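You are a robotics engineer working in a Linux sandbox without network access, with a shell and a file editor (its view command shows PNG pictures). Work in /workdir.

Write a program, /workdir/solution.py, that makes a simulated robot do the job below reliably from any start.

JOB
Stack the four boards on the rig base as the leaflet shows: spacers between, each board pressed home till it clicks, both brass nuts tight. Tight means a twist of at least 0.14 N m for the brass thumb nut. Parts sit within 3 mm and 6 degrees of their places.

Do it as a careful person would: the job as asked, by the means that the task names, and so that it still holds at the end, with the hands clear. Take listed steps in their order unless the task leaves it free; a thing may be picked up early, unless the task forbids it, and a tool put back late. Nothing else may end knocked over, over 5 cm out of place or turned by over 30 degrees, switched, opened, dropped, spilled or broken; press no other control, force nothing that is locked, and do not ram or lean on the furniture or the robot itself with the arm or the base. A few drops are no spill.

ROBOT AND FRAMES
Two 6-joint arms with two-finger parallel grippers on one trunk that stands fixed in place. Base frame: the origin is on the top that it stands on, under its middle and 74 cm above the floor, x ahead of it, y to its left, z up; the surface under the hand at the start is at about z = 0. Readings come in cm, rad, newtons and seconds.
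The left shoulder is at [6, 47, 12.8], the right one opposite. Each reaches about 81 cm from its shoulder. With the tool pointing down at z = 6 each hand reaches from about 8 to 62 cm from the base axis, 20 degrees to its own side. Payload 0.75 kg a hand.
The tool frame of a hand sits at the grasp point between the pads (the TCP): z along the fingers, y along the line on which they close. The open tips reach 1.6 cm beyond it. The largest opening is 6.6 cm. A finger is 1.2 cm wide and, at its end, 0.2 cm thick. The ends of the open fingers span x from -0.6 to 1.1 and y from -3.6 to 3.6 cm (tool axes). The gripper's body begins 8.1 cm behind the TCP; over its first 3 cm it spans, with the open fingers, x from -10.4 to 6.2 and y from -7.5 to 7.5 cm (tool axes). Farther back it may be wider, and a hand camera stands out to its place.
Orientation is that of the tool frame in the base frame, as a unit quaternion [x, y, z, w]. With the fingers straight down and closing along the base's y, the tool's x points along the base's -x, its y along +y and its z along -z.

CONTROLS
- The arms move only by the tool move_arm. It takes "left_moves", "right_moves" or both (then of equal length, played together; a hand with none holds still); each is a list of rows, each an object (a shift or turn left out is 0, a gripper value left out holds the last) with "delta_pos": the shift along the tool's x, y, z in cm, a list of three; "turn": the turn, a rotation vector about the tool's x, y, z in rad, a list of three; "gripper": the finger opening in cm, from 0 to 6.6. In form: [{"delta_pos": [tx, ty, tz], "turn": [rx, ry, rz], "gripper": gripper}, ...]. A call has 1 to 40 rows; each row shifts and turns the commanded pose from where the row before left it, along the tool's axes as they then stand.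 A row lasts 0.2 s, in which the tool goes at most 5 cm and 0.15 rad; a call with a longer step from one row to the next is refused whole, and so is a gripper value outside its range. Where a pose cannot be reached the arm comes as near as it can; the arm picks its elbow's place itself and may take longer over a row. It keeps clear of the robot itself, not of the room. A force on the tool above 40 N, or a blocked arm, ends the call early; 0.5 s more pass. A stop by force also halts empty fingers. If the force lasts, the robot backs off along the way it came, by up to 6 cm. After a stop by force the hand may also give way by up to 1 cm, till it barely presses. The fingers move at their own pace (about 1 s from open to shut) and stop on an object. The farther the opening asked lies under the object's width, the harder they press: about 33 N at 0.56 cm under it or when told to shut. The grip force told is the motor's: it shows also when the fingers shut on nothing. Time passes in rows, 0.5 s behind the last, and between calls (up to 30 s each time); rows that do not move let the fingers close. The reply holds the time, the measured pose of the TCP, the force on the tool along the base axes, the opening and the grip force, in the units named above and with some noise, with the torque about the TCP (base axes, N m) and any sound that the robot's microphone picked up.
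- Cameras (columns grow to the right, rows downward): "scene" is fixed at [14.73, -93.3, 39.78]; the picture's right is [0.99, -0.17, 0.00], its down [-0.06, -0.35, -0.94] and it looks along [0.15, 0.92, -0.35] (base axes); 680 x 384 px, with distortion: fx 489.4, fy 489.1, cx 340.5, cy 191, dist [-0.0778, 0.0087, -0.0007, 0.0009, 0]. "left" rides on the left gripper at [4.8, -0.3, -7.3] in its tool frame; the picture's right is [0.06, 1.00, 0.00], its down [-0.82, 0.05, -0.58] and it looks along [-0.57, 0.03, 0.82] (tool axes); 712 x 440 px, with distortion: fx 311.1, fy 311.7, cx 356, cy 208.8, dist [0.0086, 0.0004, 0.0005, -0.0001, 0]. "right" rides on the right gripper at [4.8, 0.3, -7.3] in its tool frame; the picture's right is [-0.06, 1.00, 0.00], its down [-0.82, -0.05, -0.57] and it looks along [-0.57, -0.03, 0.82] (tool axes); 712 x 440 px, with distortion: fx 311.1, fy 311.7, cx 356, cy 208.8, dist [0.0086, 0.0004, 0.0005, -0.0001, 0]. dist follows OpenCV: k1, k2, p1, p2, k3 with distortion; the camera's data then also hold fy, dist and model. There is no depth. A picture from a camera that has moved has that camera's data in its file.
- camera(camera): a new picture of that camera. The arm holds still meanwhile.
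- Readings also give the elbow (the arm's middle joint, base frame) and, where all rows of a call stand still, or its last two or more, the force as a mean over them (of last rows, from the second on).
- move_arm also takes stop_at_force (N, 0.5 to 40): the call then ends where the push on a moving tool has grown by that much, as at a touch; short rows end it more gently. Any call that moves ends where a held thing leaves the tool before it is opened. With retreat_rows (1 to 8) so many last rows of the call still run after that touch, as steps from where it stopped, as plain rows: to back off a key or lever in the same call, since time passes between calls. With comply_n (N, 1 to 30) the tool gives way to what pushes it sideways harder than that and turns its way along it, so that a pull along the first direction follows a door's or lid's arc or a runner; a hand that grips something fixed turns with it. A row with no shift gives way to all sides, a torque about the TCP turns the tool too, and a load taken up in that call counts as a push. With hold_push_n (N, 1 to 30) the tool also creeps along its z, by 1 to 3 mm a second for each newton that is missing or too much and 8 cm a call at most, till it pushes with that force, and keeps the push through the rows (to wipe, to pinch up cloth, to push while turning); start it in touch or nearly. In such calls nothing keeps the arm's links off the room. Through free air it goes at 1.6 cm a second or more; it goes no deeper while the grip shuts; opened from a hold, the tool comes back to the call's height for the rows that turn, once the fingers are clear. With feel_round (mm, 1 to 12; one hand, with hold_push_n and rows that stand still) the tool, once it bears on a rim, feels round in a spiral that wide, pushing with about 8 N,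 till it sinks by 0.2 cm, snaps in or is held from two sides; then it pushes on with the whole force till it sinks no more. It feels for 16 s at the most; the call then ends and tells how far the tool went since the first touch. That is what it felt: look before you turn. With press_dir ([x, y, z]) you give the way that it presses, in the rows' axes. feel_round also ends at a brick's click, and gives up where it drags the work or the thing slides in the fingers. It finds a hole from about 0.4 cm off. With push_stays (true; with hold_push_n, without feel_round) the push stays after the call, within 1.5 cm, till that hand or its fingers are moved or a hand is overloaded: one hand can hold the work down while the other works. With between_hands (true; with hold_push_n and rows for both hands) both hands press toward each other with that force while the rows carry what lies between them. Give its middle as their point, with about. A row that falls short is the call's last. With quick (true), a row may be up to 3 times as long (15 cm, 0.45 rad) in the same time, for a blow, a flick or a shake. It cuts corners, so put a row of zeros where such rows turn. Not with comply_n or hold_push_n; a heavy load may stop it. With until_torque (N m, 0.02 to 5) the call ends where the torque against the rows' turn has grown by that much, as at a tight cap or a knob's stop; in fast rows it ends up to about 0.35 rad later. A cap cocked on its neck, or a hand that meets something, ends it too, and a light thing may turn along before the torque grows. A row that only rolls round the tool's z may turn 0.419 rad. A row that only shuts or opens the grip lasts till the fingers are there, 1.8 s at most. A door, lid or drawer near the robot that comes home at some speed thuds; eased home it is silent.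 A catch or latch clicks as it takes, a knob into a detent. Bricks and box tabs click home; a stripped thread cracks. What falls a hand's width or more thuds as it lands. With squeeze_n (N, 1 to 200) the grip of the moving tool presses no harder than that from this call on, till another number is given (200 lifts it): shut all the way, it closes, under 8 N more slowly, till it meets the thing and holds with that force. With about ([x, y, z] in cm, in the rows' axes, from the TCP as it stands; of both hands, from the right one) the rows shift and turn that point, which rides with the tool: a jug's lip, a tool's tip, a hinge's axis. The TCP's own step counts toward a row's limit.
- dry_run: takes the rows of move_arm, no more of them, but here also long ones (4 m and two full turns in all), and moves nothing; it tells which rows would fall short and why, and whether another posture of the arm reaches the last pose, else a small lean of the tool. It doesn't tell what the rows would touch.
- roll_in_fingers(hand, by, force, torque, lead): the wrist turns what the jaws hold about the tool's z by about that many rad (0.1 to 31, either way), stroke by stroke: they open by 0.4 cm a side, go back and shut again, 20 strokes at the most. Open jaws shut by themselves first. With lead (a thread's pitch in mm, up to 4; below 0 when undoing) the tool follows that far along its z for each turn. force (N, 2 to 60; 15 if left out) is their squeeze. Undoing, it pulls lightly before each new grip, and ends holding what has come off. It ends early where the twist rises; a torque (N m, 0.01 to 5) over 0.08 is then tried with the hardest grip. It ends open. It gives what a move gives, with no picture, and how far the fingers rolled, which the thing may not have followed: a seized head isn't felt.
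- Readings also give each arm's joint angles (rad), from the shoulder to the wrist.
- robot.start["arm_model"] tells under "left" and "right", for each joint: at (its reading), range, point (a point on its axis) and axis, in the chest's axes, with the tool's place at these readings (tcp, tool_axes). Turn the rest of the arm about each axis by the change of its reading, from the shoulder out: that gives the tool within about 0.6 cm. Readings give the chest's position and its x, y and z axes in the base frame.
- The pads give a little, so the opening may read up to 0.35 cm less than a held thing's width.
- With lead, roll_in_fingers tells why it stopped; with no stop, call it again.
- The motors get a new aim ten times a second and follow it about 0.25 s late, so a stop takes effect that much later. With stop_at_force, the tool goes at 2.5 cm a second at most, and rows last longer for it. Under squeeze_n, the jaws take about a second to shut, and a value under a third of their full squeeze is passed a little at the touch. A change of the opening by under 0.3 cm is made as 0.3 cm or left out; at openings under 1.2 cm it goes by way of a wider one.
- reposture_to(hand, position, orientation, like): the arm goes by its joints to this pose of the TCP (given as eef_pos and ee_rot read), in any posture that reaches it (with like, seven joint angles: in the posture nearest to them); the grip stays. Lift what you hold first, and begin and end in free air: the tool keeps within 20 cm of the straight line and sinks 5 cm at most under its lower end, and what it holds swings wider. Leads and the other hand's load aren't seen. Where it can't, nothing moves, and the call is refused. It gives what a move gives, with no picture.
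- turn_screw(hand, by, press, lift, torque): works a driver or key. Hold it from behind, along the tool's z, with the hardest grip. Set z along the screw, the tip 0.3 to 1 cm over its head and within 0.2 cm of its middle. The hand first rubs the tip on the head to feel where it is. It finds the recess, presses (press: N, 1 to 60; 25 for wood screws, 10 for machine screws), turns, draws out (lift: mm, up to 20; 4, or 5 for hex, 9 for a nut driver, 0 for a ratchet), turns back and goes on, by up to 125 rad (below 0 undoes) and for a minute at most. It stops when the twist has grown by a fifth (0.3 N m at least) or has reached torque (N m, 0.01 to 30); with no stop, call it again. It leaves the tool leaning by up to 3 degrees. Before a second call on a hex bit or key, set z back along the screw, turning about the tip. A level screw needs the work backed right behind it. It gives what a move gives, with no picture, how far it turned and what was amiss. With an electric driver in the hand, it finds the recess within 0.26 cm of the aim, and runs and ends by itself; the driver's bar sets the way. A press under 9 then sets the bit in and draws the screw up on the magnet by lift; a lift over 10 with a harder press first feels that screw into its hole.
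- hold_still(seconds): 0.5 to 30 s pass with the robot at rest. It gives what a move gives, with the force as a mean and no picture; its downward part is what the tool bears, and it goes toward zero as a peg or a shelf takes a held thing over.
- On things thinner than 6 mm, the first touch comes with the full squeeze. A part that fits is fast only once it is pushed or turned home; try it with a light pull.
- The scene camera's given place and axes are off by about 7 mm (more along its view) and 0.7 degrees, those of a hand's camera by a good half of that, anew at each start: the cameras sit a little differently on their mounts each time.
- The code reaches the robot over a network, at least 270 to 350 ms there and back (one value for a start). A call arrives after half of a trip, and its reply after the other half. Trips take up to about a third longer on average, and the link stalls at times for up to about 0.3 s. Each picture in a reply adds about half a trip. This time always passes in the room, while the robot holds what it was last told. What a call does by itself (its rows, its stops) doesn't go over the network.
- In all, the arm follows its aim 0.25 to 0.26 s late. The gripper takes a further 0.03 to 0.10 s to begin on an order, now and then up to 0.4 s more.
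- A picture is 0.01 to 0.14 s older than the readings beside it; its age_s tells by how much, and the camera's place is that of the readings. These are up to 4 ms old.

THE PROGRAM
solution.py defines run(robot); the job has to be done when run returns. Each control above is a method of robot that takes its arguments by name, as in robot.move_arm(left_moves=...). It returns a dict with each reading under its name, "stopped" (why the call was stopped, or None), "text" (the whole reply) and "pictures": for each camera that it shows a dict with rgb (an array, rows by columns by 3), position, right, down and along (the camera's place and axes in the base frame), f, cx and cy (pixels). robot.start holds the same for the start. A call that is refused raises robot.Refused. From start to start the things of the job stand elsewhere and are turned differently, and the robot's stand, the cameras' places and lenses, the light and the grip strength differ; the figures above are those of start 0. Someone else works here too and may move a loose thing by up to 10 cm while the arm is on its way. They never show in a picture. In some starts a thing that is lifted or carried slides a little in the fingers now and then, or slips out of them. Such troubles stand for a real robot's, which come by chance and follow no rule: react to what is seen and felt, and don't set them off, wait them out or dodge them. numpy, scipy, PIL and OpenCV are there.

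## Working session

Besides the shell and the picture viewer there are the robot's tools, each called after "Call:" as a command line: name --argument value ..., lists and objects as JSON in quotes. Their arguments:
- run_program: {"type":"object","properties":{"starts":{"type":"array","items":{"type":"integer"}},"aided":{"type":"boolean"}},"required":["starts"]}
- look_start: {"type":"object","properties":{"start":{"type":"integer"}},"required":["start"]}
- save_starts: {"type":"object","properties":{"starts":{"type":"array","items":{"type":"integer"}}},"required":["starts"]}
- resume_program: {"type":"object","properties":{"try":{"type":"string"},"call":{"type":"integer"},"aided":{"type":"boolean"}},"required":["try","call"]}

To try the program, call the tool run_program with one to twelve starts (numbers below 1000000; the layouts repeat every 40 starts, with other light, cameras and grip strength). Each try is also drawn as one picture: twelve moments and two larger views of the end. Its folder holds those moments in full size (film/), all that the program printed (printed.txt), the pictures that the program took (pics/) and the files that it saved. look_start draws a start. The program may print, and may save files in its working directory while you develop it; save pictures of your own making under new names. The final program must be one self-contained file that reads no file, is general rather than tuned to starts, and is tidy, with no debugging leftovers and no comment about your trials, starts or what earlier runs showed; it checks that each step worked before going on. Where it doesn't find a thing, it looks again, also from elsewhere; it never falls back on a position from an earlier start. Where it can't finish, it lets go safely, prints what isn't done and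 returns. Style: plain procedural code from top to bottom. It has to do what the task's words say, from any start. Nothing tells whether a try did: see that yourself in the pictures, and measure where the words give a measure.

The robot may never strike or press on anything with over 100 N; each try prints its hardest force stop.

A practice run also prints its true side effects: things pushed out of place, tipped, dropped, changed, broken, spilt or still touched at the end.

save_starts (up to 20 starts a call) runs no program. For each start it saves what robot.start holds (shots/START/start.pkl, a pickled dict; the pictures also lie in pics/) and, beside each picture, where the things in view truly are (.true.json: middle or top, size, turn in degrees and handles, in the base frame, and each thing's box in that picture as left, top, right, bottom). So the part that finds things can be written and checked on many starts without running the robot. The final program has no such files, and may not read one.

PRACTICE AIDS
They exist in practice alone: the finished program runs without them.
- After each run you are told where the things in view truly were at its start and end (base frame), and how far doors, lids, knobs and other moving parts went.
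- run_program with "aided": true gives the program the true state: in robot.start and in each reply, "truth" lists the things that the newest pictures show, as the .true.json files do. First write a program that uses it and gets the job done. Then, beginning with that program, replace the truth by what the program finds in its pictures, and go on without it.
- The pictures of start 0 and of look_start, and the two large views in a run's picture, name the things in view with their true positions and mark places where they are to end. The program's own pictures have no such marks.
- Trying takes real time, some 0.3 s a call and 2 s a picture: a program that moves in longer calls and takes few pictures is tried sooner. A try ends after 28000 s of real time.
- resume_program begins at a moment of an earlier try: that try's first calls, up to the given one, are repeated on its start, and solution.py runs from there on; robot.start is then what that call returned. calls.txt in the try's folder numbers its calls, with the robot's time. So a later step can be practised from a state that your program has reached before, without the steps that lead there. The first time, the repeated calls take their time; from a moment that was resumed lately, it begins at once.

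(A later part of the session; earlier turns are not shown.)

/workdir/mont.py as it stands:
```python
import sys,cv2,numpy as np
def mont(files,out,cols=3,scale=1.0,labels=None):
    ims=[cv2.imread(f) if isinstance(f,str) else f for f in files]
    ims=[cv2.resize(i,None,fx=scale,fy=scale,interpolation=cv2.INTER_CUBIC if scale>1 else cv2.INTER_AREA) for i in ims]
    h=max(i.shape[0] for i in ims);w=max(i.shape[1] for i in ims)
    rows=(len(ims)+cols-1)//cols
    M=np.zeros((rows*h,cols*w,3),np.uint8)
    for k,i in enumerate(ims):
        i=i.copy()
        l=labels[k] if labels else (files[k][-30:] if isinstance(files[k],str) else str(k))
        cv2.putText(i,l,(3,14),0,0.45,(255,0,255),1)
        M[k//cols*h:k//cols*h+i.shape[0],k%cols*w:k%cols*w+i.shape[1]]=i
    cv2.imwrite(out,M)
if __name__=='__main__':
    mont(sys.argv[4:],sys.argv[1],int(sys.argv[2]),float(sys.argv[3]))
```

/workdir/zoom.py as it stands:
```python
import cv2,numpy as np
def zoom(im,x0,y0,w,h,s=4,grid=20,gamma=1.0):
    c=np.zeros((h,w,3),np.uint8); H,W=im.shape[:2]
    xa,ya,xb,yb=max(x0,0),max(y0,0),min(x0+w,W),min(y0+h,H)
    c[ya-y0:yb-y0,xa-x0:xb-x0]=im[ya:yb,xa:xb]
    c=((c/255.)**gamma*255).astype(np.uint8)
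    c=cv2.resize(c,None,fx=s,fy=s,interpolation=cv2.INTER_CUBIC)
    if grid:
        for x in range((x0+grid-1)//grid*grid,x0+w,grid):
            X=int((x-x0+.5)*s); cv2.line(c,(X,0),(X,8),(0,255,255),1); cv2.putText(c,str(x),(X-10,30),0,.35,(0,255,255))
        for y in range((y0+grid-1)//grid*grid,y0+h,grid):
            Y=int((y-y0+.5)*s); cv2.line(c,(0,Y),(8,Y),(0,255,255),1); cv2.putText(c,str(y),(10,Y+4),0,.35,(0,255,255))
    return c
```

```bash
cd /workdir; cat src/c_move.py
```

```text
# ---------------------------------------------------------------- moving

def correction(links, numbers):
    """The pose that takes a read tool pose to the true one: each joint has an offset and sags under its load."""
    T = np.eye(4)
    for axis, point, angle in zip(links[0], links[1], numbers[:6] + numbers[12:] * links[2]):
        turn = rot(axis * angle)
        T = T @ pose(point - turn @ point, turn)
    return T


def read_pose(reply, arm):
    return pose(reply[arm + "_eef_pos"], Rotation.from_quat(reply[arm + "_ee_rot"]).as_matrix())


def note(reply):
    S["reply"], S["opening"], S["read"] = reply, reply["right_opening"], read_pose(reply, "right")
    S["q"] = np.array(reply["right_joint angles"])[JOINTS]
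    S["links"] = link_data(S["q"])
    return reply


def tool():
    return correction(S["links"], S["numbers"]) @ S["read"]


def polar(T):
    """Bearing and distance from the shoulder, height, and the hand's yaw as the wrist can reach it."""
    dx, dy = T[:2, 3] - S["shoulder"][:2]
    bearing = np.arctan2(dy, dx)
    return np.array([bearing, np.hypot(dx, dy), T[2, 3], bearing + wrap(np.arctan2(-T[0, 1], T[1, 1]) - bearing)])


def joints_for(goal):
    """The joint readings at which the tool truly stands at goal, or None if it is out of reach."""
    bearing, _, _, yaw = polar(goal)
    q, limits = np.array([bearing, 0.3, 1.4, 0, 1.6, bearing - yaw]), np.array(S["arm"]["range"])[JOINTS]
    for _ in range(25):
        miss = gap(goal, correction(link_data(q), S["numbers"]) @ chain(q)[2])
        if np.abs(miss).max() < 1e-3:
            return q if (q > limits[:, 0] + 0.08).all() and (q < limits[:, 1] - 0.08).all() and q[2] > 0.3 else None
        step = np.linalg.lstsq(jacobian(q), miss, rcond=None)[0]
        q = q + step / max(1, 2 * np.abs(step).max())
    return None


def within_reach(goal):
    """The goal, leant outward about the fingertips as little as it takes to reach it."""
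    bearing = polar(goal)[0]
    for lean in np.arange(0, 0.9, 0.08):
        leant = nudge(goal, np.r_[0, 0, 0, lean * np.sin(bearing), -lean * np.cos(bearing), 0])
        if joints_for(leant) is not None:
            return leant
    raise Failed("a place is out of reach")


def sweep(start, end, pace):
    """Poses from start to end, round the shoulder, at most pace cm apart and eased in and out."""
    a, b = polar(start), polar(end)
    upright = rot(-a[3] * Z) @ start[:3, :3]
    tilt = rotvec(rot(-b[3] * Z) @ end[:3, :3] @ upright.T)
    length = np.linalg.norm((b - a)[:3] * [max(a[1], b[1]), 1, 1])
    count = int(1.3 * max(length / pace, (abs(b[3] - a[3]) + np.linalg.norm(tilt)) / 0.14)) + 1
    poses = []
    for t in np.arange(1, count + 1) / count:
        t -= 0.28 * np.sin(2 * np.pi * t) / (2 * np.pi)
        bearing, distance, height, yaw = a + t * (b - a)
        place = S["shoulder"][:2] + distance * np.array([np.cos(bearing), np.sin(bearing)])
        poses.append(pose([*place, height], rot(yaw * Z) @ rot(t * tilt) @ upright))
    return poses


def rows_along(poses):
    steps = [inverse(a) @ b for a, b in zip(poses, poses[1:])]
    return [{"delta_pos": step[:3, 3].tolist(), "turn": rotvec(step[:3, :3]).tolist()} for step in steps]


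def travel(robot, goals, pace=4.0, opening=None):
    """Go through these true poses, to within a centimetre or so."""
    path, q = [S["read"]], S["q"]
    for goal in goals:
        before, q = q, joints_for(goal)
        if q is None:
            raise Failed("a place is out of reach")
        S["trail"] = np.clip(S["trail"] + q - before, -FRICTION, FRICTION)
        path += sweep(path[-1], inverse(correction(link_data(q), S["numbers"])) @ goal, pace)
    rows = rows_along(path) + [{}]
    if opening is not None:
        rows[0]["gripper"] = opening
    for first in range(0, len(rows), 40):
        reply = note(robot.move_arm(right_moves=rows[first:first + 40]))
        if reply["stopped"] or "out of reach" in reply["text"]:
            return False
    return True


def fly(robot, goal, opening=None):
    """Go to a true pose by way of a height at which the hand and its load clear the rods."""
    here = tool()
    way = [within_reach(lifted(T, SAFE - T[2, 3])) for T in (here, goal) if T[2, 3] < SAFE - 0.5]
    if not travel(robot, way + [goal], opening=opening):
        raise Failed("the arm was stopped on its way")


def creep(robot, goal, pace=1.5, **options):
    """A short, straight move to a true pose, with allowance for the friction in each joint that turns about."""
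    before, slopes = S["q"], jacobian(S["q"])
    ahead = link_data(before + np.clip(np.linalg.solve(slopes, gap(goal, tool())), -0.4, 0.4))
    step = gap(inverse(correction(ahead, S["numbers"])) @ goal, S["read"])
    change = np.linalg.solve(slopes, step)
    trail = np.where(np.abs(change) > 0.0006, np.sign(change) * FRICTION, S["trail"])
    step = step + slopes @ (trail - S["trail"])
    count = int(max(np.linalg.norm(step[:3]) / pace, np.linalg.norm(step[3:]) / 0.08)) + 1
    rows = rows_along([nudge(S["read"], step * k / count) for k in range(count + 1)])
    reply = note(robot.move_arm(right_moves=rows + [{}], **options))
    S["trail"] = np.clip(trail + change - (S["q"] - before), -FRICTION, FRICTION)
    moved = (S["q"] - before) * np.sign(change) > 0.002
    S["trail"][moved] = trail[moved]
    return reply


def settle(robot, goal, within, tries=5):
    """Creep to a true pose till the hand is that near to it sideways."""
    for _ in range(tries):
        creep(robot, goal)
        miss = gap(goal, tool())
        if np.hypot(*miss[:2]) < within and abs(miss[2]) < 0.2:
            return True
    return False


def press_down(robot, force, rows=3, **options):
    """Sink straight down till the hand pushes with this force."""
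    return note(robot.move_arm(right_moves=[{}] * rows, hold_push_n=force, press_dir=(-S["read"][2, :3]).tolist(), **options))


def set_fingers(robot, opening, **options):
    return note(robot.move_arm(right_moves=[{"gripper": opening}], **options))


def park_left_arm(robot):
    for _ in range(3):
        here = read_pose(S["reply"], "left")
        if here[1, 3] > 33:
            return
        aside = gap(hand([28, 42, max(here[2, 3], 23)]), here)
        note(robot.move_arm(left_moves=rows_along([nudge(here, aside * t) for t in np.linspace(0, 1, 22)])))
    raise Failed("the left arm could not be moved aside")


# ---------------------------------------------------------------- looking

def true_camera(view, numbers):
    return correction(view["links"], numbers) @ view["given"] @ inverse(S["mount"]) @ nudge(S["mount"], numbers[6:12])


def clear_of_fingers(view, margin):
    clear = np.zeros(view["rgb"].shape[:2], np.uint8)
    clear[4:-4, 4:-4] = 1
    for s in (-1, 1):
        corners = project(view, nudge(S["mount"], S["numbers"][6:12]), (FINGER + view["opening"] / 2 * Y) * [1, s, 1])
        hull = cv2.convexHull(np.vstack([corners, [view["cx"] + s * 1500, 1500]]).astype(np.int32))
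        cv2.fillConvexPoly(clear, hull, 0)
        cv2.polylines(clear, [hull], True, 0, 2 * margin)
    return clear


def look(robot):
    view = dict(robot.camera(camera="right")["pictures"]["right"])
    u, _, vt = np.linalg.svd(np.stack([view["right"], view["down"], view["along"]], 1))
    view.update(rgb=view["rgb"].astype(np.float32), given=pose(view["position"], u @ vt), links=S["links"],
                opening=S["opening"])
    S.setdefault("mount", inverse(S["read"]) @ view["given"])
    view["camera"] = true_camera(view, S["numbers"])
    view["tool"] = correction(S["links"], S["numbers"]) @ view["given"] @ inverse(S["mount"])
    view["clear"] = clear_of_fingers(view, 5 if S["calibrated"] else 22)
    return view


def top_view(view, height, scale, centre=None, half=30.0):
    """The picture as seen from straight above on the plane at this height, with scale px to the cm.
    Gives it (rows along x, columns along y), where it is valid, and the x and y of its first pixel."""
    camera = view["camera"]
    centre = camera[:2, 3] + 0.35 * half * camera[:2, 2] if centre is None else np.array(centre[:2])
    steps = np.arange(-half, half, 1 / scale)
    grid = np.stack(np.meshgrid(centre[0] + steps, centre[1] + steps, [height], indexing="ij"), -1)[:, :, 0]
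    pixels, rays = project(view, camera, grid), grid - camera[:3, 3]
    steep = -rays[..., 2] > 0.62 * np.linalg.norm(rays, axis=-1)
    valid = (sample(view["clear"], pixels, cv2.INTER_NEAREST) > 0) & steep & (rays @ camera[:3, 2] > 1)
    return sample(view["rgb"], pixels), valid, centre - half


def peaks(score, count, spacing):
    tops = np.argwhere((score >= cv2.dilate(score, np.ones((spacing, spacing)))) & (score > 0))
    return tops[np.argsort(-score[tuple(tops.T)])[:count]]


def box_filter(image, half, yaw, scale):
    """The mean of the image over a rectangle of this half size (cm) and yaw, about each pixel."""
    n = int(np.hypot(*half) * scale) + 1
    x, y = np.mgrid[-n:n + 1, -n:n + 1] / scale
    along, across = x * np.cos(yaw) + y * np.sin(yaw), y * np.cos(yaw) - x * np.sin(yaw)
    kernel = ((np.abs(along) <= half[0]) & (np.abs(across) <= half[1])).astype(np.float32)
    return cv2.filter2D(image, -1, kernel / kernel.sum(), borderType=cv2.BORDER_CONSTANT)


def seek_rectangle(image, valid, corner, scale, half, rim, count):
    """The likeliest places (x, y, yaw) of a rectangle in which the image is higher than in a rim round it."""
    both, wide = np.dstack([image * valid, valid]).astype(np.float32), np.add(half, rim)
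    share, yaws, scores = np.prod(half) / np.prod(wide), np.radians(np.arange(-90, 90, 10)), []
    for yaw in yaws:
        inner = box_filter(both, half, yaw, scale)
        outer = (box_filter(both, wide, yaw, scale) - share * inner) / (1 - share)
        contrast = inner[..., 0] / (inner[..., 1] + 0.02) - outer[..., 0] / (outer[..., 1] + 0.02)
        scores.append(contrast * np.clip(2 * np.minimum(inner[..., 1], outer[..., 1]) - 0.7, 0, 1))
    best = np.max(scores, 0).astype(np.float32)
    return [(*(corner + top / scale), yaws[np.argmax([s[tuple(top)] for s in scores])])
            for top in peaks(best, count, int(4 * scale) + 1)]


# ---------------------------------------------------------------- the rig and the calibration

def looking_at(place, height, yaw, lean=0.0, ahead=0.38):
    """The hand pose at this height whose camera sees the place at an angle ahead of the fingers' direction."""
    T = hand([0, 0, height], yaw, lean)
    eye, ray = carry(T, [4.8, 0, -7.3]), T[:3, :3] @ [-np.sin(ahead), 0, np.cos(ahead)]
    T[:2, 3] = (place - eye - ray * (place[2] - eye[2]) / ray[2])[:2]
    return T


def find_rig(view):
    """The black board in its pale frame, without help from the calibration."""
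    image, valid, corner = top_view(view, RIG_TOP, 4)
    fits = [fit_outline(view, view["camera"], rig_outline(), flat(x, y, yaw + turn), [1, 1, 1.5, 0.05, 0.05, 0.1],
                        (10, 7, 5, 3, 2, 2))
            for x, y, yaw in seek_rectangle(-image.max(2), valid, corner, 4, RIG_HALF, 1.0, 3) for turn in (-0.06, 0.06)]
    return max((fit for fit in fits if fit[1] > 0.6 and fit[2] > 90), key=lambda fit: fit[2], default=None)


def add_sighting(view, fit, kind):
    """Keep a fit for the calibration. The rig stands in one place; of a board only height and tilt are known."""
    arm = np.eye(6)
    arm[:3, 3:] = -np.cross(np.eye(3), fit[0][:3, 3] - view["camera"][:3, 3])
    spread = np.linalg.inv(fit[3].T @ fit[3] + 1e-3 * np.eye(6)) + arm @ np.diag([0.02 ** 2] * 3 + [0.0008 ** 2] * 3) @ arm.T
    spread += np.diag(np.square([0, 0, 0.02, 0.005, 0.005, 0] if kind == "rig" else [10, 10, 0.05, 0.008, 0.008, 1]))
    S["sightings"].append(dict(links=view["links"], given=view["given"], seen=inverse(view["camera"]) @ fit[0], kind=kind,
                               weight=np.linalg.cholesky(np.linalg.inv(spread)).T))


def fit_calibration():
    def misses(unknowns):
        rows = [unknowns[:18] / NUMBER_SPREAD]
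        for sighting in S["sightings"]:
            seen = true_camera(sighting, unknowns[:18]) @ sighting["seen"]
            known = flat(*unknowns[18:]) if sighting["kind"] == "rig" else flat(*seen[:2, 3], yaw_of(seen), BOARD_LYING)
            rows.append(sighting["weight"] @ gap(seen, known))
        return np.concatenate(rows)

    start = np.r_[S["numbers"], S["rig"][:2, 3], yaw_of(S["rig"])]
    best = least_squares(misses, start, loss="soft_l1", x_scale=np.r_[NUMBER_SPREAD, 0.3, 0.3, 0.02], max_nfev=15).x
    S["numbers"], S["rig"] = best[:18], flat(*best[18:])


def calibrate(robot):
    """Find the rig, then look at it from all sides and fit the joints' offsets and the camera's place."""
    for x, y in [(33, -20), (33, -8), (33, -32), (42, -20), (24, -20), (42, -8), (42, -32), (24, -8), (24, -32), (33, 4)]:
        fly(robot, within_reach(looking_at(np.array([x, y, 0.0]), 24, 0, ahead=0.3)), OPEN)
        note(robot.hold_still(seconds=4))
        view = look(robot)
        fit = find_rig(view)
        if fit:
            break
    else:
        raise Failed("the rig base was not found")
    S["rig"], views = flat(*fit[0][:2, 3], yaw_of(fit[0])), [view]
    add_sighting(view, fit, "rig")
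    fit_calibration()
    for height, yaw, lean in [(15, 0, 0), (14, 0.1, 0.45), (14, -0.8, 0.2), (14, -1.6, 0.4), (14, -1.6, -0.2), (14, 0, -0.4),
                              (14, 0.8, 0), (14, 1.6, 0.5), (14, 1.6, -0.1), (14, 2.6, 0), (14, 1.6, -0.5), (26, 0.8, -0.1)]:
        goal = looking_at(carry(S["rig"], RIG_TOP * Z), height, yaw, lean)
        if joints_for(goal) is None:
            continue
        fly(robot, goal)
        view = look(robot)
        views.append(view)
        fit = fit_outline(view, view["camera"], rig_outline(), S["rig"], [0.7, 0.7, 0.7, 0.04, 0.04, 0.05], (12, 8, 5, 3, 2, 2))
        fit = fit if fit[1] > 0.6 and fit[2] > 60 else find_rig(view)
        if fit:
            fit = (nudge(fit[0], np.r_[0, 0, 0, 0, 0, np.pi]), *fit[1:]) if fit[0][:3, 0] @ S["rig"][:3, 0] < 0 else fit
            add_sighting(view, fit, "rig")
            fit_calibration()
    if len(S["sightings"]) < 6:
        raise Failed("the rig base was not seen well enough")
    S["calibrated"] = True
    for view in views:
        view["camera"] = true_camera(view, S["numbers"])
        view["clear"] = clear_of_fingers(view, 5)
    return views


def begin(robot):
    start = robot.start
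    S.clear()
    S.update(arm=start["arm_model"]["right"], chest=pose(np.round(start["chest position"], 1), np.array(start["chest axes"]).T),
             numbers=np.zeros(18), trail=np.zeros(6), sightings=[], calibrated=False, parts=[], level=0)
    S["shoulder"] = carry(S["chest"], S["arm"]["point"][1])
    note(start)
```

```bash
cd /workdir; cat src/d_find.py src/e_job.py
```

```text
# ---------------------------------------------------------------- finding the loose parts

def round_about(image, radius):
    """The image as seen from each pixel in eight directions, radius px away."""
    shifts = [np.float32([[1, 0, radius * np.cos(a)], [0, 1, radius * np.sin(a)]]) for a in np.arange(8) * np.pi / 4]
    return np.stack([cv2.warpAffine(image, shift, image.shape[1::-1], borderMode=cv2.BORDER_REPLICATE) for shift in shifts])


def seek_holes(view, height, centre, half):
    """The x and y of the darkest small holes at this height, and how dark each is against its rim."""
    scale = 10
    image, valid, corner = top_view(view, height, scale, centre, half)
    image = cv2.GaussianBlur(np.log(image[..., :2].mean(2) + 12), (0, 0), 1.0)
    depth = (np.sort(round_about(image, 0.44 * scale), 0)[:3].mean(0) - image) * cv2.erode(valid.astype(np.uint8), np.ones((11, 11)))
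    tops = peaks(depth - 0.08, 70, scale + 1)
    return corner + tops / scale, depth[tuple(tops.T)]


def colours_at(view, points):
    pixels = project(view, view["camera"], points)
    return sample(view["rgb"], pixels)[0][sample(view["clear"], pixels, cv2.INTER_NEAREST)[0] > 0]


def seek_round(view, kind, centre=None, half=26.0):
    """Spacers or nuts that stand on the table: a list of (pose, how well it fits)."""
    size, found = ROUND[kind], []
    for (x, y), depth in zip(*seek_holes(view, size["high"], centre, half)):
        face, beyond = (np.log(12 + colours_at(view, circle([x, y, size["high"]], size["r"] + d, GREY, 12)[:, :3]))
                        for d in (-0.17, 0.2))
        if min(len(face), len(beyond)) < 12:
            continue
        golden, paler = np.median(face[:, 0] - face[:, 2]), np.sort((face - beyond)[:, 2])
        if kind == "spacer":
            rim = 2 * paler[5] * (golden < 0.55)
        else:
            rim = np.sort(np.linalg.norm(face - beyond, axis=1))[3] * (golden > 0.6 or paler[3] > 0.15)
        if rim > 0.08:
            place, share, _, _ = fit_outline(view, view["camera"], round_outline(kind), flat(x, y, 0),
                                             [0.2, 0.2, 0, 0, 0, 0], (3, 2, 1.5))
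            if share > 0.45:
                found.append((place, share * np.sqrt(min(depth, 4 * rim) * min(depth, rim))))
    return found


def colour_of(view, board):
    """The colour of a board at this pose, or None if its face there is not of one colour."""
    spots = colours_at(view, carry(board, [[x, y, 0] for x in (-1.6, 0.3, 2.4) for y in (-4.6, -3.4, 3.4, 4.6)]))
    names = ["white" if rgb.min() > 0.55 * rgb.max() else ["red", "green", "blue"][rgb.argmax()] for rgb in spots if rgb.max() > 35]
    return next((name for name in ORDER if names.count(name) >= 7), None)


def seek_boards(view, centre=None, half=26.0):
    """The boards that lie on the table, found by their two holes: a fit for each colour in view."""
    holes, fits = seek_holes(view, BOARD_LYING, centre, half)[0], {}
    for a, b in np.argwhere(np.abs(np.linalg.norm(holes[:, None] - holes, axis=2) - 2 * HOLE_Y) < 0.25):
        dx, dy = holes[b] - holes[a]
        place = flat(*(holes[a] + holes[b]) / 2, np.arctan2(-dx, dy), BOARD_LYING) @ pose(-HOLE_X * X)
        colour = None if on_rig(place) else colour_of(view, place)
        if colour:
            fit = fit_outline(view, view["camera"], board_outline(colour), place, [0.2, 0.2, 0.15, 0.01, 0.01, 0.03], (5, 3, 2, 2))
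            if fit[1] > 0.75 and fit[2] > max(70, fits[colour][2] if colour in fits else 0):
                fits[colour] = fit
    return fits


def on_rig(place):
    return (np.abs(carry(inverse(S["rig"]), place[:3, 3])[:2]) < PLATE_HALF).all()


def note_parts(view, centre=None, half=26.0):
    """Enter what this picture shows on the table in the list of loose parts, and give those entries."""
    seen = [dict(kind=colour, place=flat(*fit[0][:2, 3], yaw_of(fit[0]), BOARD_LYING), score=1.0, fit=fit)
            for colour, fit in seek_boards(view, centre, half).items() if colour not in ORDER[:S["level"]]]
    S["parts"] = [part for part in S["parts"] if part["kind"] not in [board["kind"] for board in seen]] + seen
    for kind in ROUND:
        for place, score in seek_round(view, kind, centre, half):
            if score > (0.27 if centre is None else 0.12) and not on_rig(place):
                seen.append(dict(kind=kind, place=place, score=score))
                S["parts"] = [part for part in S["parts"] if part["kind"] != kind or apart(part, place) > 0.5] + seen[-1:]
    covers = [part for part in S["parts"] if part["kind"] != "spacer"]
    S["parts"] = [part for part in S["parts"] if part["kind"] in ORDER or
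                  all(apart(cover, part["place"]) > 0 for cover in covers if cover["kind"] != part["kind"])]
    return [part for part in seen if any(part is kept for kept in S["parts"])]


def apart(part, place):
    """How far a place lies outside a part's footprint."""
    x, y, _ = np.abs(carry(inverse(part["place"]), place[:3, 3]))
    if part["kind"] in ROUND:
        return np.hypot(x, y) - ROUND[part["kind"]]["r"]
    half = PLATE_HALF if part["kind"] == "rig" else BOARD_HALF
    return max(x - half[0], y - half[1])


def survey(robot, wanted):
    """Look over the table till so many of each kind are known."""
    for x, y in [(24, -34), (24, -8), (15, -30), (15, -8), (33, -4), (33, -36), (41, -6), (41, -36),
                 (22, -52), (32, -54), (24, 8), (14, 6), (34, 6), (8, -20), (42, -50)]:
        if all(sum(part["kind"] == kind for part in S["parts"]) >= count for kind, count in wanted.items()):
            return
        fly(robot, within_reach(looking_at(np.array([x, y, 1.5]), 24, 0, ahead=0.17)), OPEN)
        note_parts(look(robot))


# ---------------------------------------------------------------- picking up

def grip_of(kind):
    """Where a part is taken: a point in the tool's frame, the same in the part's, and the fingers' opening."""
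    if kind == "spacer":
        return np.array([0.35, 0, 0.95]), 1.0 * Z, 2.5
    if kind == "nut":
        return np.array([0, 0, 0.95]), 1.25 * Z, 3.8
    return np.array([0.4, 0, 0.9]), -0.08 * Z, OPEN


def grasp_pose(part, yaw, lean):
    in_tool, in_part, _ = grip_of(part["kind"])
    return hand(carry(part["place"], in_part), yaw, lean) @ pose(-in_tool)


def finger_room(part, yaw):
    """How far the open fingers stay from the part's neighbours."""
    others = [other for other in S["parts"] if other is not part] + [dict(kind="rig", place=S["rig"])]
    reach = grip_of(part["kind"])[2] / 2
    spots = [flat(*part["place"][:2, 3], yaw) @ pose([x, s * (reach + y), 0]) for s in (-1, 1) for x in (-0.8, 0.8) for y in (0, 0.9)]
    return min(apart(other, spot) for other in others for spot in spots)


def choose_grasp(part):
    """The hand's yaw and lean for a part: upright if it can reach, and clear of the neighbours."""
    bearing = polar(part["place"])[0]
    if part["kind"] in ROUND:
        yaws = bearing + np.arange(-1.6, 1.61, 0.2)
    else:
        yaws = yaw_of(part["place"]) + np.array([1, -1]) * np.pi / 2
    crowding = [8 * max(0, 0.7 - finger_room(part, yaw)) + 0.2 * abs(wrap(yaw - bearing)) for yaw in yaws]
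    options = [(cost + 6 * abs(lean), yaw, lean) for cost, yaw in zip(crowding, yaws) for lean in np.arange(-0.3, 0.71, 0.1)]
    for _, yaw, lean in sorted(options):
        grasp = grasp_pose(part, yaw, lean)
        if all(joints_for(lifted(grasp, height)) is not None for height in (0, 2.5)):
            return yaw, lean
    raise Failed(f"the {part['kind']} lies out of reach")


def next_part(robot, kind):
    survey(robot, {kind: 1})
    known = [part for part in S["parts"] if part["kind"] == kind]
    if not known:
        raise Failed(f"no {kind} was found")
    boards = [part for part in S["parts"] if part["kind"] in ORDER]
    return min(known, key=lambda part: (part["score"] < 0.4, min([apart(board, part["place"]) for board in boards], default=0)))


def forget(part):
    S["parts"] = [other for other in S["parts"] if other is not part]


def width_of(kind):
    return 2 * (ROUND[kind]["r"] if kind in ROUND else BOARD_HALF[0])


def holds(kind):
    return -0.45 < S["opening"] - width_of(kind) < 0.2


def pick(robot, kind):
    """Take a part of this kind from the table. Gives its pose in the tool's frame."""
    for _ in range(8):
        part = next_part(robot, kind)
        yaw, lean = choose_grasp(part)
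        centre, opening = carry(part["place"], grip_of(kind)[1]), grip_of(kind)[2]
        height, ahead = (7.0, 0.2) if kind in ROUND else (8.0, 0.42)
        fly(robot, within_reach(looking_at(centre, height, yaw, lean, ahead)), opening)
        view = look(robot)
        forget(part)
        near = [other for other in note_parts(view, centre, 12) if other["kind"] == kind and apart(other, part["place"]) < 0]
        if not near:
            continue
        part = near[0]
        if kind in ORDER:
            add_sighting(view, part["fit"], "board")
            yaw, lean = choose_grasp(part)
        grasp = grasp_pose(part, yaw, lean)
        above = lifted(grasp, 1.6 if kind in ROUND else 2.2)
        travel(robot, [lifted(above, 0.3)])
        settle(robot, above, 0.1)
        creep(robot, grasp, 0.8, stop_at_force=25)
        if np.linalg.norm(gap(grasp, tool())[:2]) > 0.12:
            creep(robot, grasp)
        set_fingers(robot, 0)
        if holds(kind):
            forget(part)
            held = inverse(tool()) @ (flat(*part["place"][:2, 3], yaw) if kind in ROUND else part["place"])
            held[1, 3] = 0
            creep(robot, lifted(tool(), 2.5))
            return held
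        set_fingers(robot, opening)
        creep(robot, above)
    raise Failed(f"the {kind} could not be picked up")


# ---------------------------------------------------------------- the rig and the load, seen together

def hide(view, corners):
    cv2.fillConvexPoly(view["clear"], cv2.convexHull(project(view, view["camera"], corners).astype(np.int32)), 0)


def box(half, low, high):
    return np.array([[x * half[0], y * half[1], z] for x in (-1, 1) for y in (-1, 1) for z in (low, high)])


def track_rig(view, kind=None, held=None):
    """Fit the rig anew, for it is light and shifts. Tells whether it was seen."""
    view = dict(view, clear=view["clear"].copy())
    if S["level"]:
        hide(view, carry(S["rig"], box(np.add(BOARD_HALF, 0.1), RIG_TOP + LEVEL - 0.3, RIG_TOP + S["level"] * LEVEL + 0.5)))
    if kind:
        size = ROUND.get(kind)
        hull = box([size["r"]] * 2, 0, size["high"]) if size else box(np.add(BOARD_HALF, 0.15), -1.2, HEADER_HIGH)
        hide(view, carry(view["tool"] @ held, hull))
    fits = [fit_outline(view, view["camera"], rig_outline(), S["rig"], [0.5, 0.5, 0.1, 0, 0, 0.06], reaches)
            for reaches in ((4, 3, 2, 2), (14, 9, 6, 4, 3, 2, 2))]
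    place, share, count, _ = max(fits, key=lambda fit: fit[2])
    S["rigfit"] = (share, count, gap(place, S["rig"]))
    if share > 0.6 and count > 30:
        S["rig"] = place
    return share > 0.6 and count > 30


def track_load(view, kind, held):
    """Fit the held part anew, for it may slide in the fingers. Gives its pose in the tool's frame."""
    camera = inverse(view["tool"]) @ view["camera"]
    if kind in ORDER:
        place, share, count, _ = fit_outline(view, camera, board_outline(kind), held, [0.5, 0.1, 0.3, 0.04, 0.15, 0.04], (14, 9, 6, 4, 3, 2, 2))
    else:
        hem = circle(ROUND[kind]["hem"] * Z, ROUND[kind]["r"], np.zeros(3), 48)
        hem = hem[hem[:, 6:9] @ carry(inverse(held), camera[:3, 3]) > 1.5]
        place, share, count, _ = fit_outline(view, camera, np.vstack([round_outline(kind), hem]), held, [0.05, 0.05, 0.05, 0.01, 0.03, 0], (4, 3, 2, 2))
    S["loadfit"] = (share, count, gap(place, held))
    return place if share > 0.5 else held
```

```bash
cd /workdir; cat devhook.py exp/e4.py dev.py
```

```text
# ---- development hooks (never part of the final file)
import pickle, time, traceback, copy
np.set_printoptions(suppress=True, linewidth=200, precision=2)
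class Spy:
    def __init__(self, robot):
        self._r = robot; self.start = robot.start; self.Refused = robot.Refused; self.n = 0; self.truth = robot.start.get('truth')
    def __getattr__(self, name):
        def call(**k):
            r = getattr(self._r, name)(**k)
            if name != 'dry_run': self.n += 1
            if isinstance(r, dict):
                if r.get('truth'): self.truth = r['truth']
                dump('call', self.n, name, k, {a: b for a, b in r.items() if a != 'pictures'})
            return r
        return call
def dump(*a):
    with open('log.pkl', 'ab') as f: pickle.dump(a, f)
_look = look
def look(robot):
    v = _look(robot); w = dict(v); w['rgb'] = cv2.imencode('.png', v['rgb'].astype(np.uint8))[1]; w.pop('clear')
    dump('view', robot.n, w, S.get('tag'), {k: v for k, v in S.items() if k not in ('reply', 'sightings')}); return v
def snap(robot):
    dump('state', robot.n, {k: v for k, v in S.items() if k != 'reply'})
def tie(robot):
    t=truths(robot,'rig base')[0]; S['own']=S['rig']@inverse(flat(*t['centre'][:2],np.radians(t['yaw']+90)))
def own(p): return carry(S['own'],p)
def truths(robot,name): return [t for t in robot.truth if t['name']==name]
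def say(tag,r=None):
    r=r or S['reply']; T=tool(); loc=carry(inverse(S['rig']),T[:3,3])
    print(tag,'n',ROBOT.n,'rigframe',loc,'open',r['right_opening'],'gf',r['right_gripper_force'],'F',r['right_wrist_force'],'stop',r['stopped'],{k:v for k,v in r.items() if not k.startswith(('left','right','chest')) and k not in('stopped','text','pictures','truth','clock','arm_model')},flush=True)
def restore(robot,run,n):
    global ROBOT
    robot=ROBOT=Spy(robot); robot.n=n
    with open(f'/workdir/runs/{run}/log.pkl','rb') as f:
        while True:
            try: e=pickle.load(f)
            except EOFError: break
            if e[1]>n: break
            if e[0]=='state': S.update(e[2]); st=e
            if e[0]=='view': S.update(e[4])
            if e[0]=='call' and 'right_eef_pos' in e[4]: last=e[4]
            if e[0]=='call' and e[4].get('truth'): robot.truth=e[4]['truth']
    note(last); snap(robot); return robot
def P(*a): print(*a,flush=True)
def onto(robot,kind,held,target,seat):
    # target: part pose in the rig frame with its underside at the rod tip
    goal=lambda h: S['rig']@lifted(target,h)@inverse(held)
    S['tag']='above'
    if kind in ORDER:
        fly(robot,pose([-12,0,0])@goal(3.5)); v=look(robot); held=track_load(v,kind,held); P(track_rig(v,kind,held),S['rigfit'],S['loadfit'])
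    fly(robot,goal(1.5)); v=look(robot); held=track_load(v,kind,held); P(track_rig(v,kind,held) if kind in ROUND else '',S['rigfit'],S['loadfit'],'held',held[:3,3])
    for attempt in range(3):
        creep(robot,goal(.8)); settle(robot,goal(.35),.05); P('aligned',gap(goal(.35),tool())*[10,10,10,57,57,57]); look(robot)
        creep(robot,goal(-.55),.3); g=gap(goal(0),tool()); P('down',g*[10,10,10,57,57,57],S['reply']['right_wrist_force']); S['tag']='in'; look(robot)
        if g[2]>.3: break
        r=press_down(robot,5,feel_round=3); say('feel'); look(robot)
        if gap(goal(0),tool())[2]>.3: break
    return held,goal
def spacer(robot,s):
    S['tag']='pick'; held=pick(robot,'spacer'); say('picked')
    seat=RIG_TOP+S['level']*LEVEL
    held,goal=onto(robot,'spacer',held,flat(HOLE_X,s*HOLE_Y,0,ROD_TOP),seat)
    creep(robot,goal(seat-ROD_TOP+.1)); P('low',gap(goal(seat-ROD_TOP),tool())*[10,10,10,57,57,57]); v=look(robot); P(track_rig(v,'spacer',held),S['rigfit'])
    set_fingers(robot,2.2); creep(robot,goal(1.5),2.5); v=look(robot); P(track_rig(v),S['rigfit']); snap(robot)
def board(robot,c):
    S['tag']='pick'; held=pick(robot,c); say('picked')
    seat=RIG_TOP+(S['level']+1)*LEVEL
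    held,goal=onto(robot,c,held,flat(0,0,0,ROD_TOP+BOARD_THICK),seat)
    if S['level']<3: creep(robot,goal(seat-ROD_TOP+.8)); P('low',gap(goal(seat-ROD_TOP-.16),tool())*[10,10,10,57,57,57]); look(robot)
    for f in (8,15,25):
        press_down(robot,f,6); say(f'press {f}'); P(gap(goal(seat-ROD_TOP-.16),tool())*[10,10,10,57,57,57]); v=look(robot); track_load(v,c,held); P(S['loadfit'],[(t['centre'],t['foot_top_z'],t['tilt']) for t in truths(robot,c+' rig board')])
    set_fingers(robot,OPEN); creep(robot,goal(2.5),2.5); S['level']+=1; v=look(robot); P(track_rig(v),S['rigfit']); snap(robot)
def run(robot):
    global ROBOT
    robot=ROBOT=Spy(robot); begin(robot); park_left_arm(robot)
    S['tag']='cal'
    for v in calibrate(robot): note_parts(v)
    tie(robot); S['tag']='survey'; survey(robot,dict(spacer=8,nut=2,green=1,red=1,blue=1,white=1)); snap(robot)
    P([(p['kind'],p['place'][:2,3].round(1).tolist()) for p in S['parts']])
    for c in ORDER:
        spacer(robot,-1); spacer(robot,1); board(robot,c)
import glob,pickle,json,sys,os,time
for f in sorted(glob.glob('/workdir/src/*.py')): exec(open(f).read())
from scipy.spatial.transform import Rotation as Rot
np.set_printoptions(suppress=True,linewidth=200,precision=2)
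from mont import mont
from zoom import zoom
def cam_of(p):
    u,_,vt=np.linalg.svd(np.stack([p['right'],p['down'],p['along']],1)); return pose(p['position'],u@vt)
def tool_of(r): return pose(r['right_eef_pos'],Rot.from_quat(r['right_ee_rot']).as_matrix())
def bgr(a): return np.clip(a[:,:,::-1],0,255).astype(np.uint8).copy()
def loadlog(d):
    L=[]
    with open(d+'/log.pkl','rb') as f:
        while True:
            try: L.append(pickle.load(f))
            except EOFError: break
    return L
def views_of(L,final=True):
    """views with the run's final calibration"""
    last=[e for e in L if e[0]=='state']
    V=[]
    for e in L:
        if e[0]=='view':
            v=dict(e[2]); v['rgb']=cv2.imdecode(v['rgb'],1).astype(np.float32); v['n']=e[1]; v['tag']=e[3]; v['S']=e[4]
            S.update(e[4])
            if final and last:
                S.update(last[-1][2]); v['camera']=true_camera(v,S['numbers']); v['tool']=correction(v['links'],S['numbers'])@v['given']@inverse(S['mount'])
            v['clear']=clear_of_fingers(v,5); V.append(v)
    return V
def draw(im,v,pts,col=(255,0,255),r=1,off=(0,0),s=1):
    for u in project(v,v['camera'],np.atleast_2d(pts)):
        u=(u-off+.5)*s-.5
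        if np.abs(u).max()<5000: cv2.circle(im,(int(round(u[0]*16)),int(round(u[1]*16))),int(r*16),col,-1,cv2.LINE_AA,4)
```

```bash
cd /workdir; ls runs/011_start0 runs/011_start0/film; tail -30 runs/011_start0/printed.txt; tail -5 runs/011_start0/calls.txt; ls start0/pics; cat shots/0/pics/*scene*.true.json | head -c 3500
```

```text
runs/011_start0:
calls.txt
film
film.png
log.pkl
pics
printed.txt
solution.py

runs/011_start0/film:
00_0s.png
01_28s.png
02_64s.png
03_89s.png
04_114s.png
05_150s.png
06_204s.png
07_254s.png
08_315s.png
09_395s.png
10_488s.png
11_589s.png
True (np.float64(0.9512195121951219), 39, array([0.01, 0.  , 0.02, 0.  , 0.  , 0.  ]))
picked n 292 rigframe [-19.13  -5.22   4.49] open 1.09 gf 33.5 F [-1.2, 0.6, -5.4] stop None {}
True (np.float64(0.9420289855072463), 65, array([ 0.03,  0.01, -0.  , -0.  , -0.  ,  0.  ])) (np.float64(0.5641025641025641), 22, array([-0.11, -0.05, -0.01, -0.  , -0.02, -0.  ])) held [ 0.28 -0.05  1.87]
aligned [-0.41 -0.35 -0.15  0.18 -0.14 -0.08]
down [-0.48 -0.39  5.7  -0.28 -0.02  0.36] [-0.1, 1.9, 3.8]
low [ 0.27 -0.06 -1.47  0.05 -0.04 -0.13]
True (np.float64(0.9285714285714286), 65, array([-0.01,  0.  , -0.04, -0.  , -0.  , -0.  ]))
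True (np.float64(0.9722222222222222), 70, array([-0.01,  0.01,  0.04, -0.  ,  0.  ,  0.  ]))
picked n 324 rigframe [-16.5  -12.67   4.48] open 1.09 gf 32.7 F [0.6, -1.6, -4.6] stop None {}
True (np.float64(0.961038961038961), 74, array([-0.01, -0.02, -0.04,  0.  , -0.  , -0.  ])) (np.float64(0.725), 29, array([-0.13, -0.05,  0.03,  0.  ,  0.  , -0.  ])) held [ 0.22 -0.05  1.98]
aligned [ 0.38  0.23  0.48  0.13  0.12 -0.09]
down [-0.38  0.17  5.13 -0.23 -0.   -0.11] [-0.1, 1.0, 4.0]
low [-0.92 -0.38  0.01  0.22 -0.13 -0.25]
True (np.float64(0.875), 56, array([-0.01,  0.  ,  0.  ,  0.  , -0.  ,  0.  ]))
True (np.float64(0.9642857142857143), 81, array([ 0.  ,  0.01, -0.02,  0.  ,  0.  , -0.  ]))
picked n 351 rigframe [ 6.25 15.07  4.3 ] open 5.51 gf 32.5 F [0.3, -1.2, -5.1] stop None {}
False (0.0, 0, array([0., 0., 0., 0., 0., 0.])) (np.float64(0.6301369863013698), 46, array([-0.2 , -0.07, -0.01, -0.  ,  0.01, -0.  ]))
 (0.0, 0, array([0., 0., 0., 0., 0., 0.])) (np.float64(0.7808219178082192), 57, array([ 0.01,  0.01, -0.02,  0.01, -0.  ,  0.  ])) held [ 0.26 -0.06  0.99]
aligned [-1.02 -1.32 -0.42 -0.14  0.13  0.24]
down [ 0.01 -0.8   5.23 -0.49  0.28 -0.11] [1.1, 2.3, 4.1]
press 8 n 365 rigframe [-0.04  0.36  9.86] open 5.51 gf 33.6 F [-2.8, -0.6, 8.2] stop None {}
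[-0.18 -1.11 -2.63 -0.64  0.44 -0.19]
(np.float64(0.7671232876712328), 56, array([ 0.04, -0.  , -0.02,  0.  , -0.  ,  0.  ])) [([35.6, -22.0, 8.8], [7.6, 10.0], 1)]
press 15 n 367 rigframe [-0.06  0.4   9.68] open 5.51 gf 32.9 F [-1.3, -0.3, 17.2] stop None {'heard': 'snap, snap'}
[-0.01 -1.45 -0.83 -0.64  0.44 -0.2 ]
(np.float64(0.726027397260274), 53, array([ 0.02, -0.  , -0.01, -0.  ,  0.01, -0.  ])) [([35.6, -22.0, 8.6], [7.4, 9.7], 0)]
press 25 n 369 rigframe [-0.06  0.4   9.67] open 5.51 gf 32.3 F [-3.3, -2.4, 27.7] stop None {}
[-0.01 -1.52 -0.71 -0.72  0.53 -0.19]
(np.float64(0.7123287671232876), 52, array([ 0.04, -0.  , -0.03, -0.  ,  0.01,  0.  ])) [([35.6, -21.9, 8.6], [7.4, 9.7], 0)]
False (0.0, 0, array([0., 0., 0., 0., 0., 0.]))
369 584.8 s move_arm
370 585.0 s camera
371 586.5 s move_arm
372 588.1 s move_arm
373 588.4 s camera
000_left.json
000_left.png
000_right.json
000_right.png
000_scene.json
000_scene.png
{"time_s": 0.0, "things": [{"name": "nylon spacer", "centre": [17.9, -22.2, 0.8], "size": [1.1, 1.1, 1.5], "yaw": -118.0, "tilt": 0, "foot_top_z": [0.0, 1.5], "box": [291, 249, 298, 261]}, {"name": "nylon spacer", "centre": [25.3, -23.9, 0.8], "size": [1.1, 1.1, 1.5], "yaw": -116.0, "tilt": 0, "foot_top_z": [0.0, 1.5], "box": [336, 251, 344, 262]}, {"name": "nylon spacer", "centre": [25.8, -13.7, 0.8], "size": [1.1, 1.1, 1.5], "yaw": -59.0, "tilt": 0, "foot_top_z": [0.0, 1.5], "box": [331, 225, 338, 235]}, {"name": "nylon spacer", "centre": [16.2, -27.7, 0.8], "size": [1.1, 1.1, 1.5], "yaw": -119.0, "tilt": 0, "foot_top_z": [0.0, 1.5], "box": [281, 266, 290, 278]}, {"name": "nylon spacer", "centre": [19.0, -18.4, 0.8], "size": [1.1, 1.1, 1.5], "yaw": -109.0, "tilt": 0, "foot_top_z": [0.0, 1.5], "box": [296, 238, 303, 249]}, {"name": "nylon spacer", "centre":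 [28.0, -29.1, 0.8], "size": [1.1, 1.1, 1.5], "yaw": -72.0, "tilt": 0, "foot_top_z": [0.0, 1.5], "box": [359, 266, 366, 278]}, {"name": "nylon spacer", "centre": [21.8, -1.8, 0.8], "size": [1.1, 1.1, 1.5], "yaw": 18.0, "tilt": 0, "foot_top_z": [0.0, 1.5], "box": [304, 201, 310, 211]}, {"name": "nylon spacer", "centre": [18.7, -34.9, 0.8], "size": [1.1, 1.1, 1.5], "yaw": 158.0, "tilt": 0, "foot_top_z": [0.0, 1.5], "box": [302, 290, 311, 304]}, {"name": "green rig board", "centre": [42.8, -36.8, 1.1], "size": [10.0, 5.6, 2.3], "yaw": -76.0, "tilt": 0, "foot_top_z": [0.0, 2.3], "box": [438, 268, 510, 312]}, {"name": "red rig board", "centre": [33.4, -4.6, 1.1], "size": [10.0, 5.6, 2.3], "yaw": -94.0, "tilt": 0, "foot_top_z": [0.0, 2.3], "box": [349, 196, 383, 218]}, {"name": "blue rig board", "centre": [34.1, -38.7, 1.1], "size": [10.0, 5.6, 2.3], "yaw": -86.0, "tilt": 0, "foot_top_z": [0.0, 2.3], "box": [389, 280, 453, 326]}, {"name": "white rig board", "centre": [41.9, -7.4, 1.1], "size": [10.0, 5.6, 2.3], "yaw": -92.0, "tilt": 0, "foot_top_z": [0.0, 2.3], "box": [391, 200, 430, 221]}, {"name": "brass thumb nut", "centre": [27.8, -19.2, 0.9], "size": [2.3, 2.3, 1.7], "yaw": -92.0, "tilt": 0, "foot_top_z": [0.0, 1.7], "box": [343, 235, 358, 249]}, {"name": "brass thumb nut", "centre": [19.9, -27.4, 0.9], "size": [2.3, 2.3, 1.7], "yaw": -171.0, "tilt": 0, "foot_top_z": [0.0, 1.7], "box": [301, 261, 318, 276]}, {"name": "thumb nut", "centre": [28.0, 36.2, 11.4], "size": [2.3, 2.3, 1.7], "yaw": -90.0, "tilt": 0, "foot_top_z": [10.5, 12.2], "box": [311, 110, 321, 118]}, {"name": "cage lid", "centre": [28.0, 29.0, 11.5], "size": [16.4, 9.0, 2.5], "yaw": -90.0, "tilt": 0, "foot_top_z": [10.3, 12.8], "box": [299, 114, 341, 133]}]}
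```

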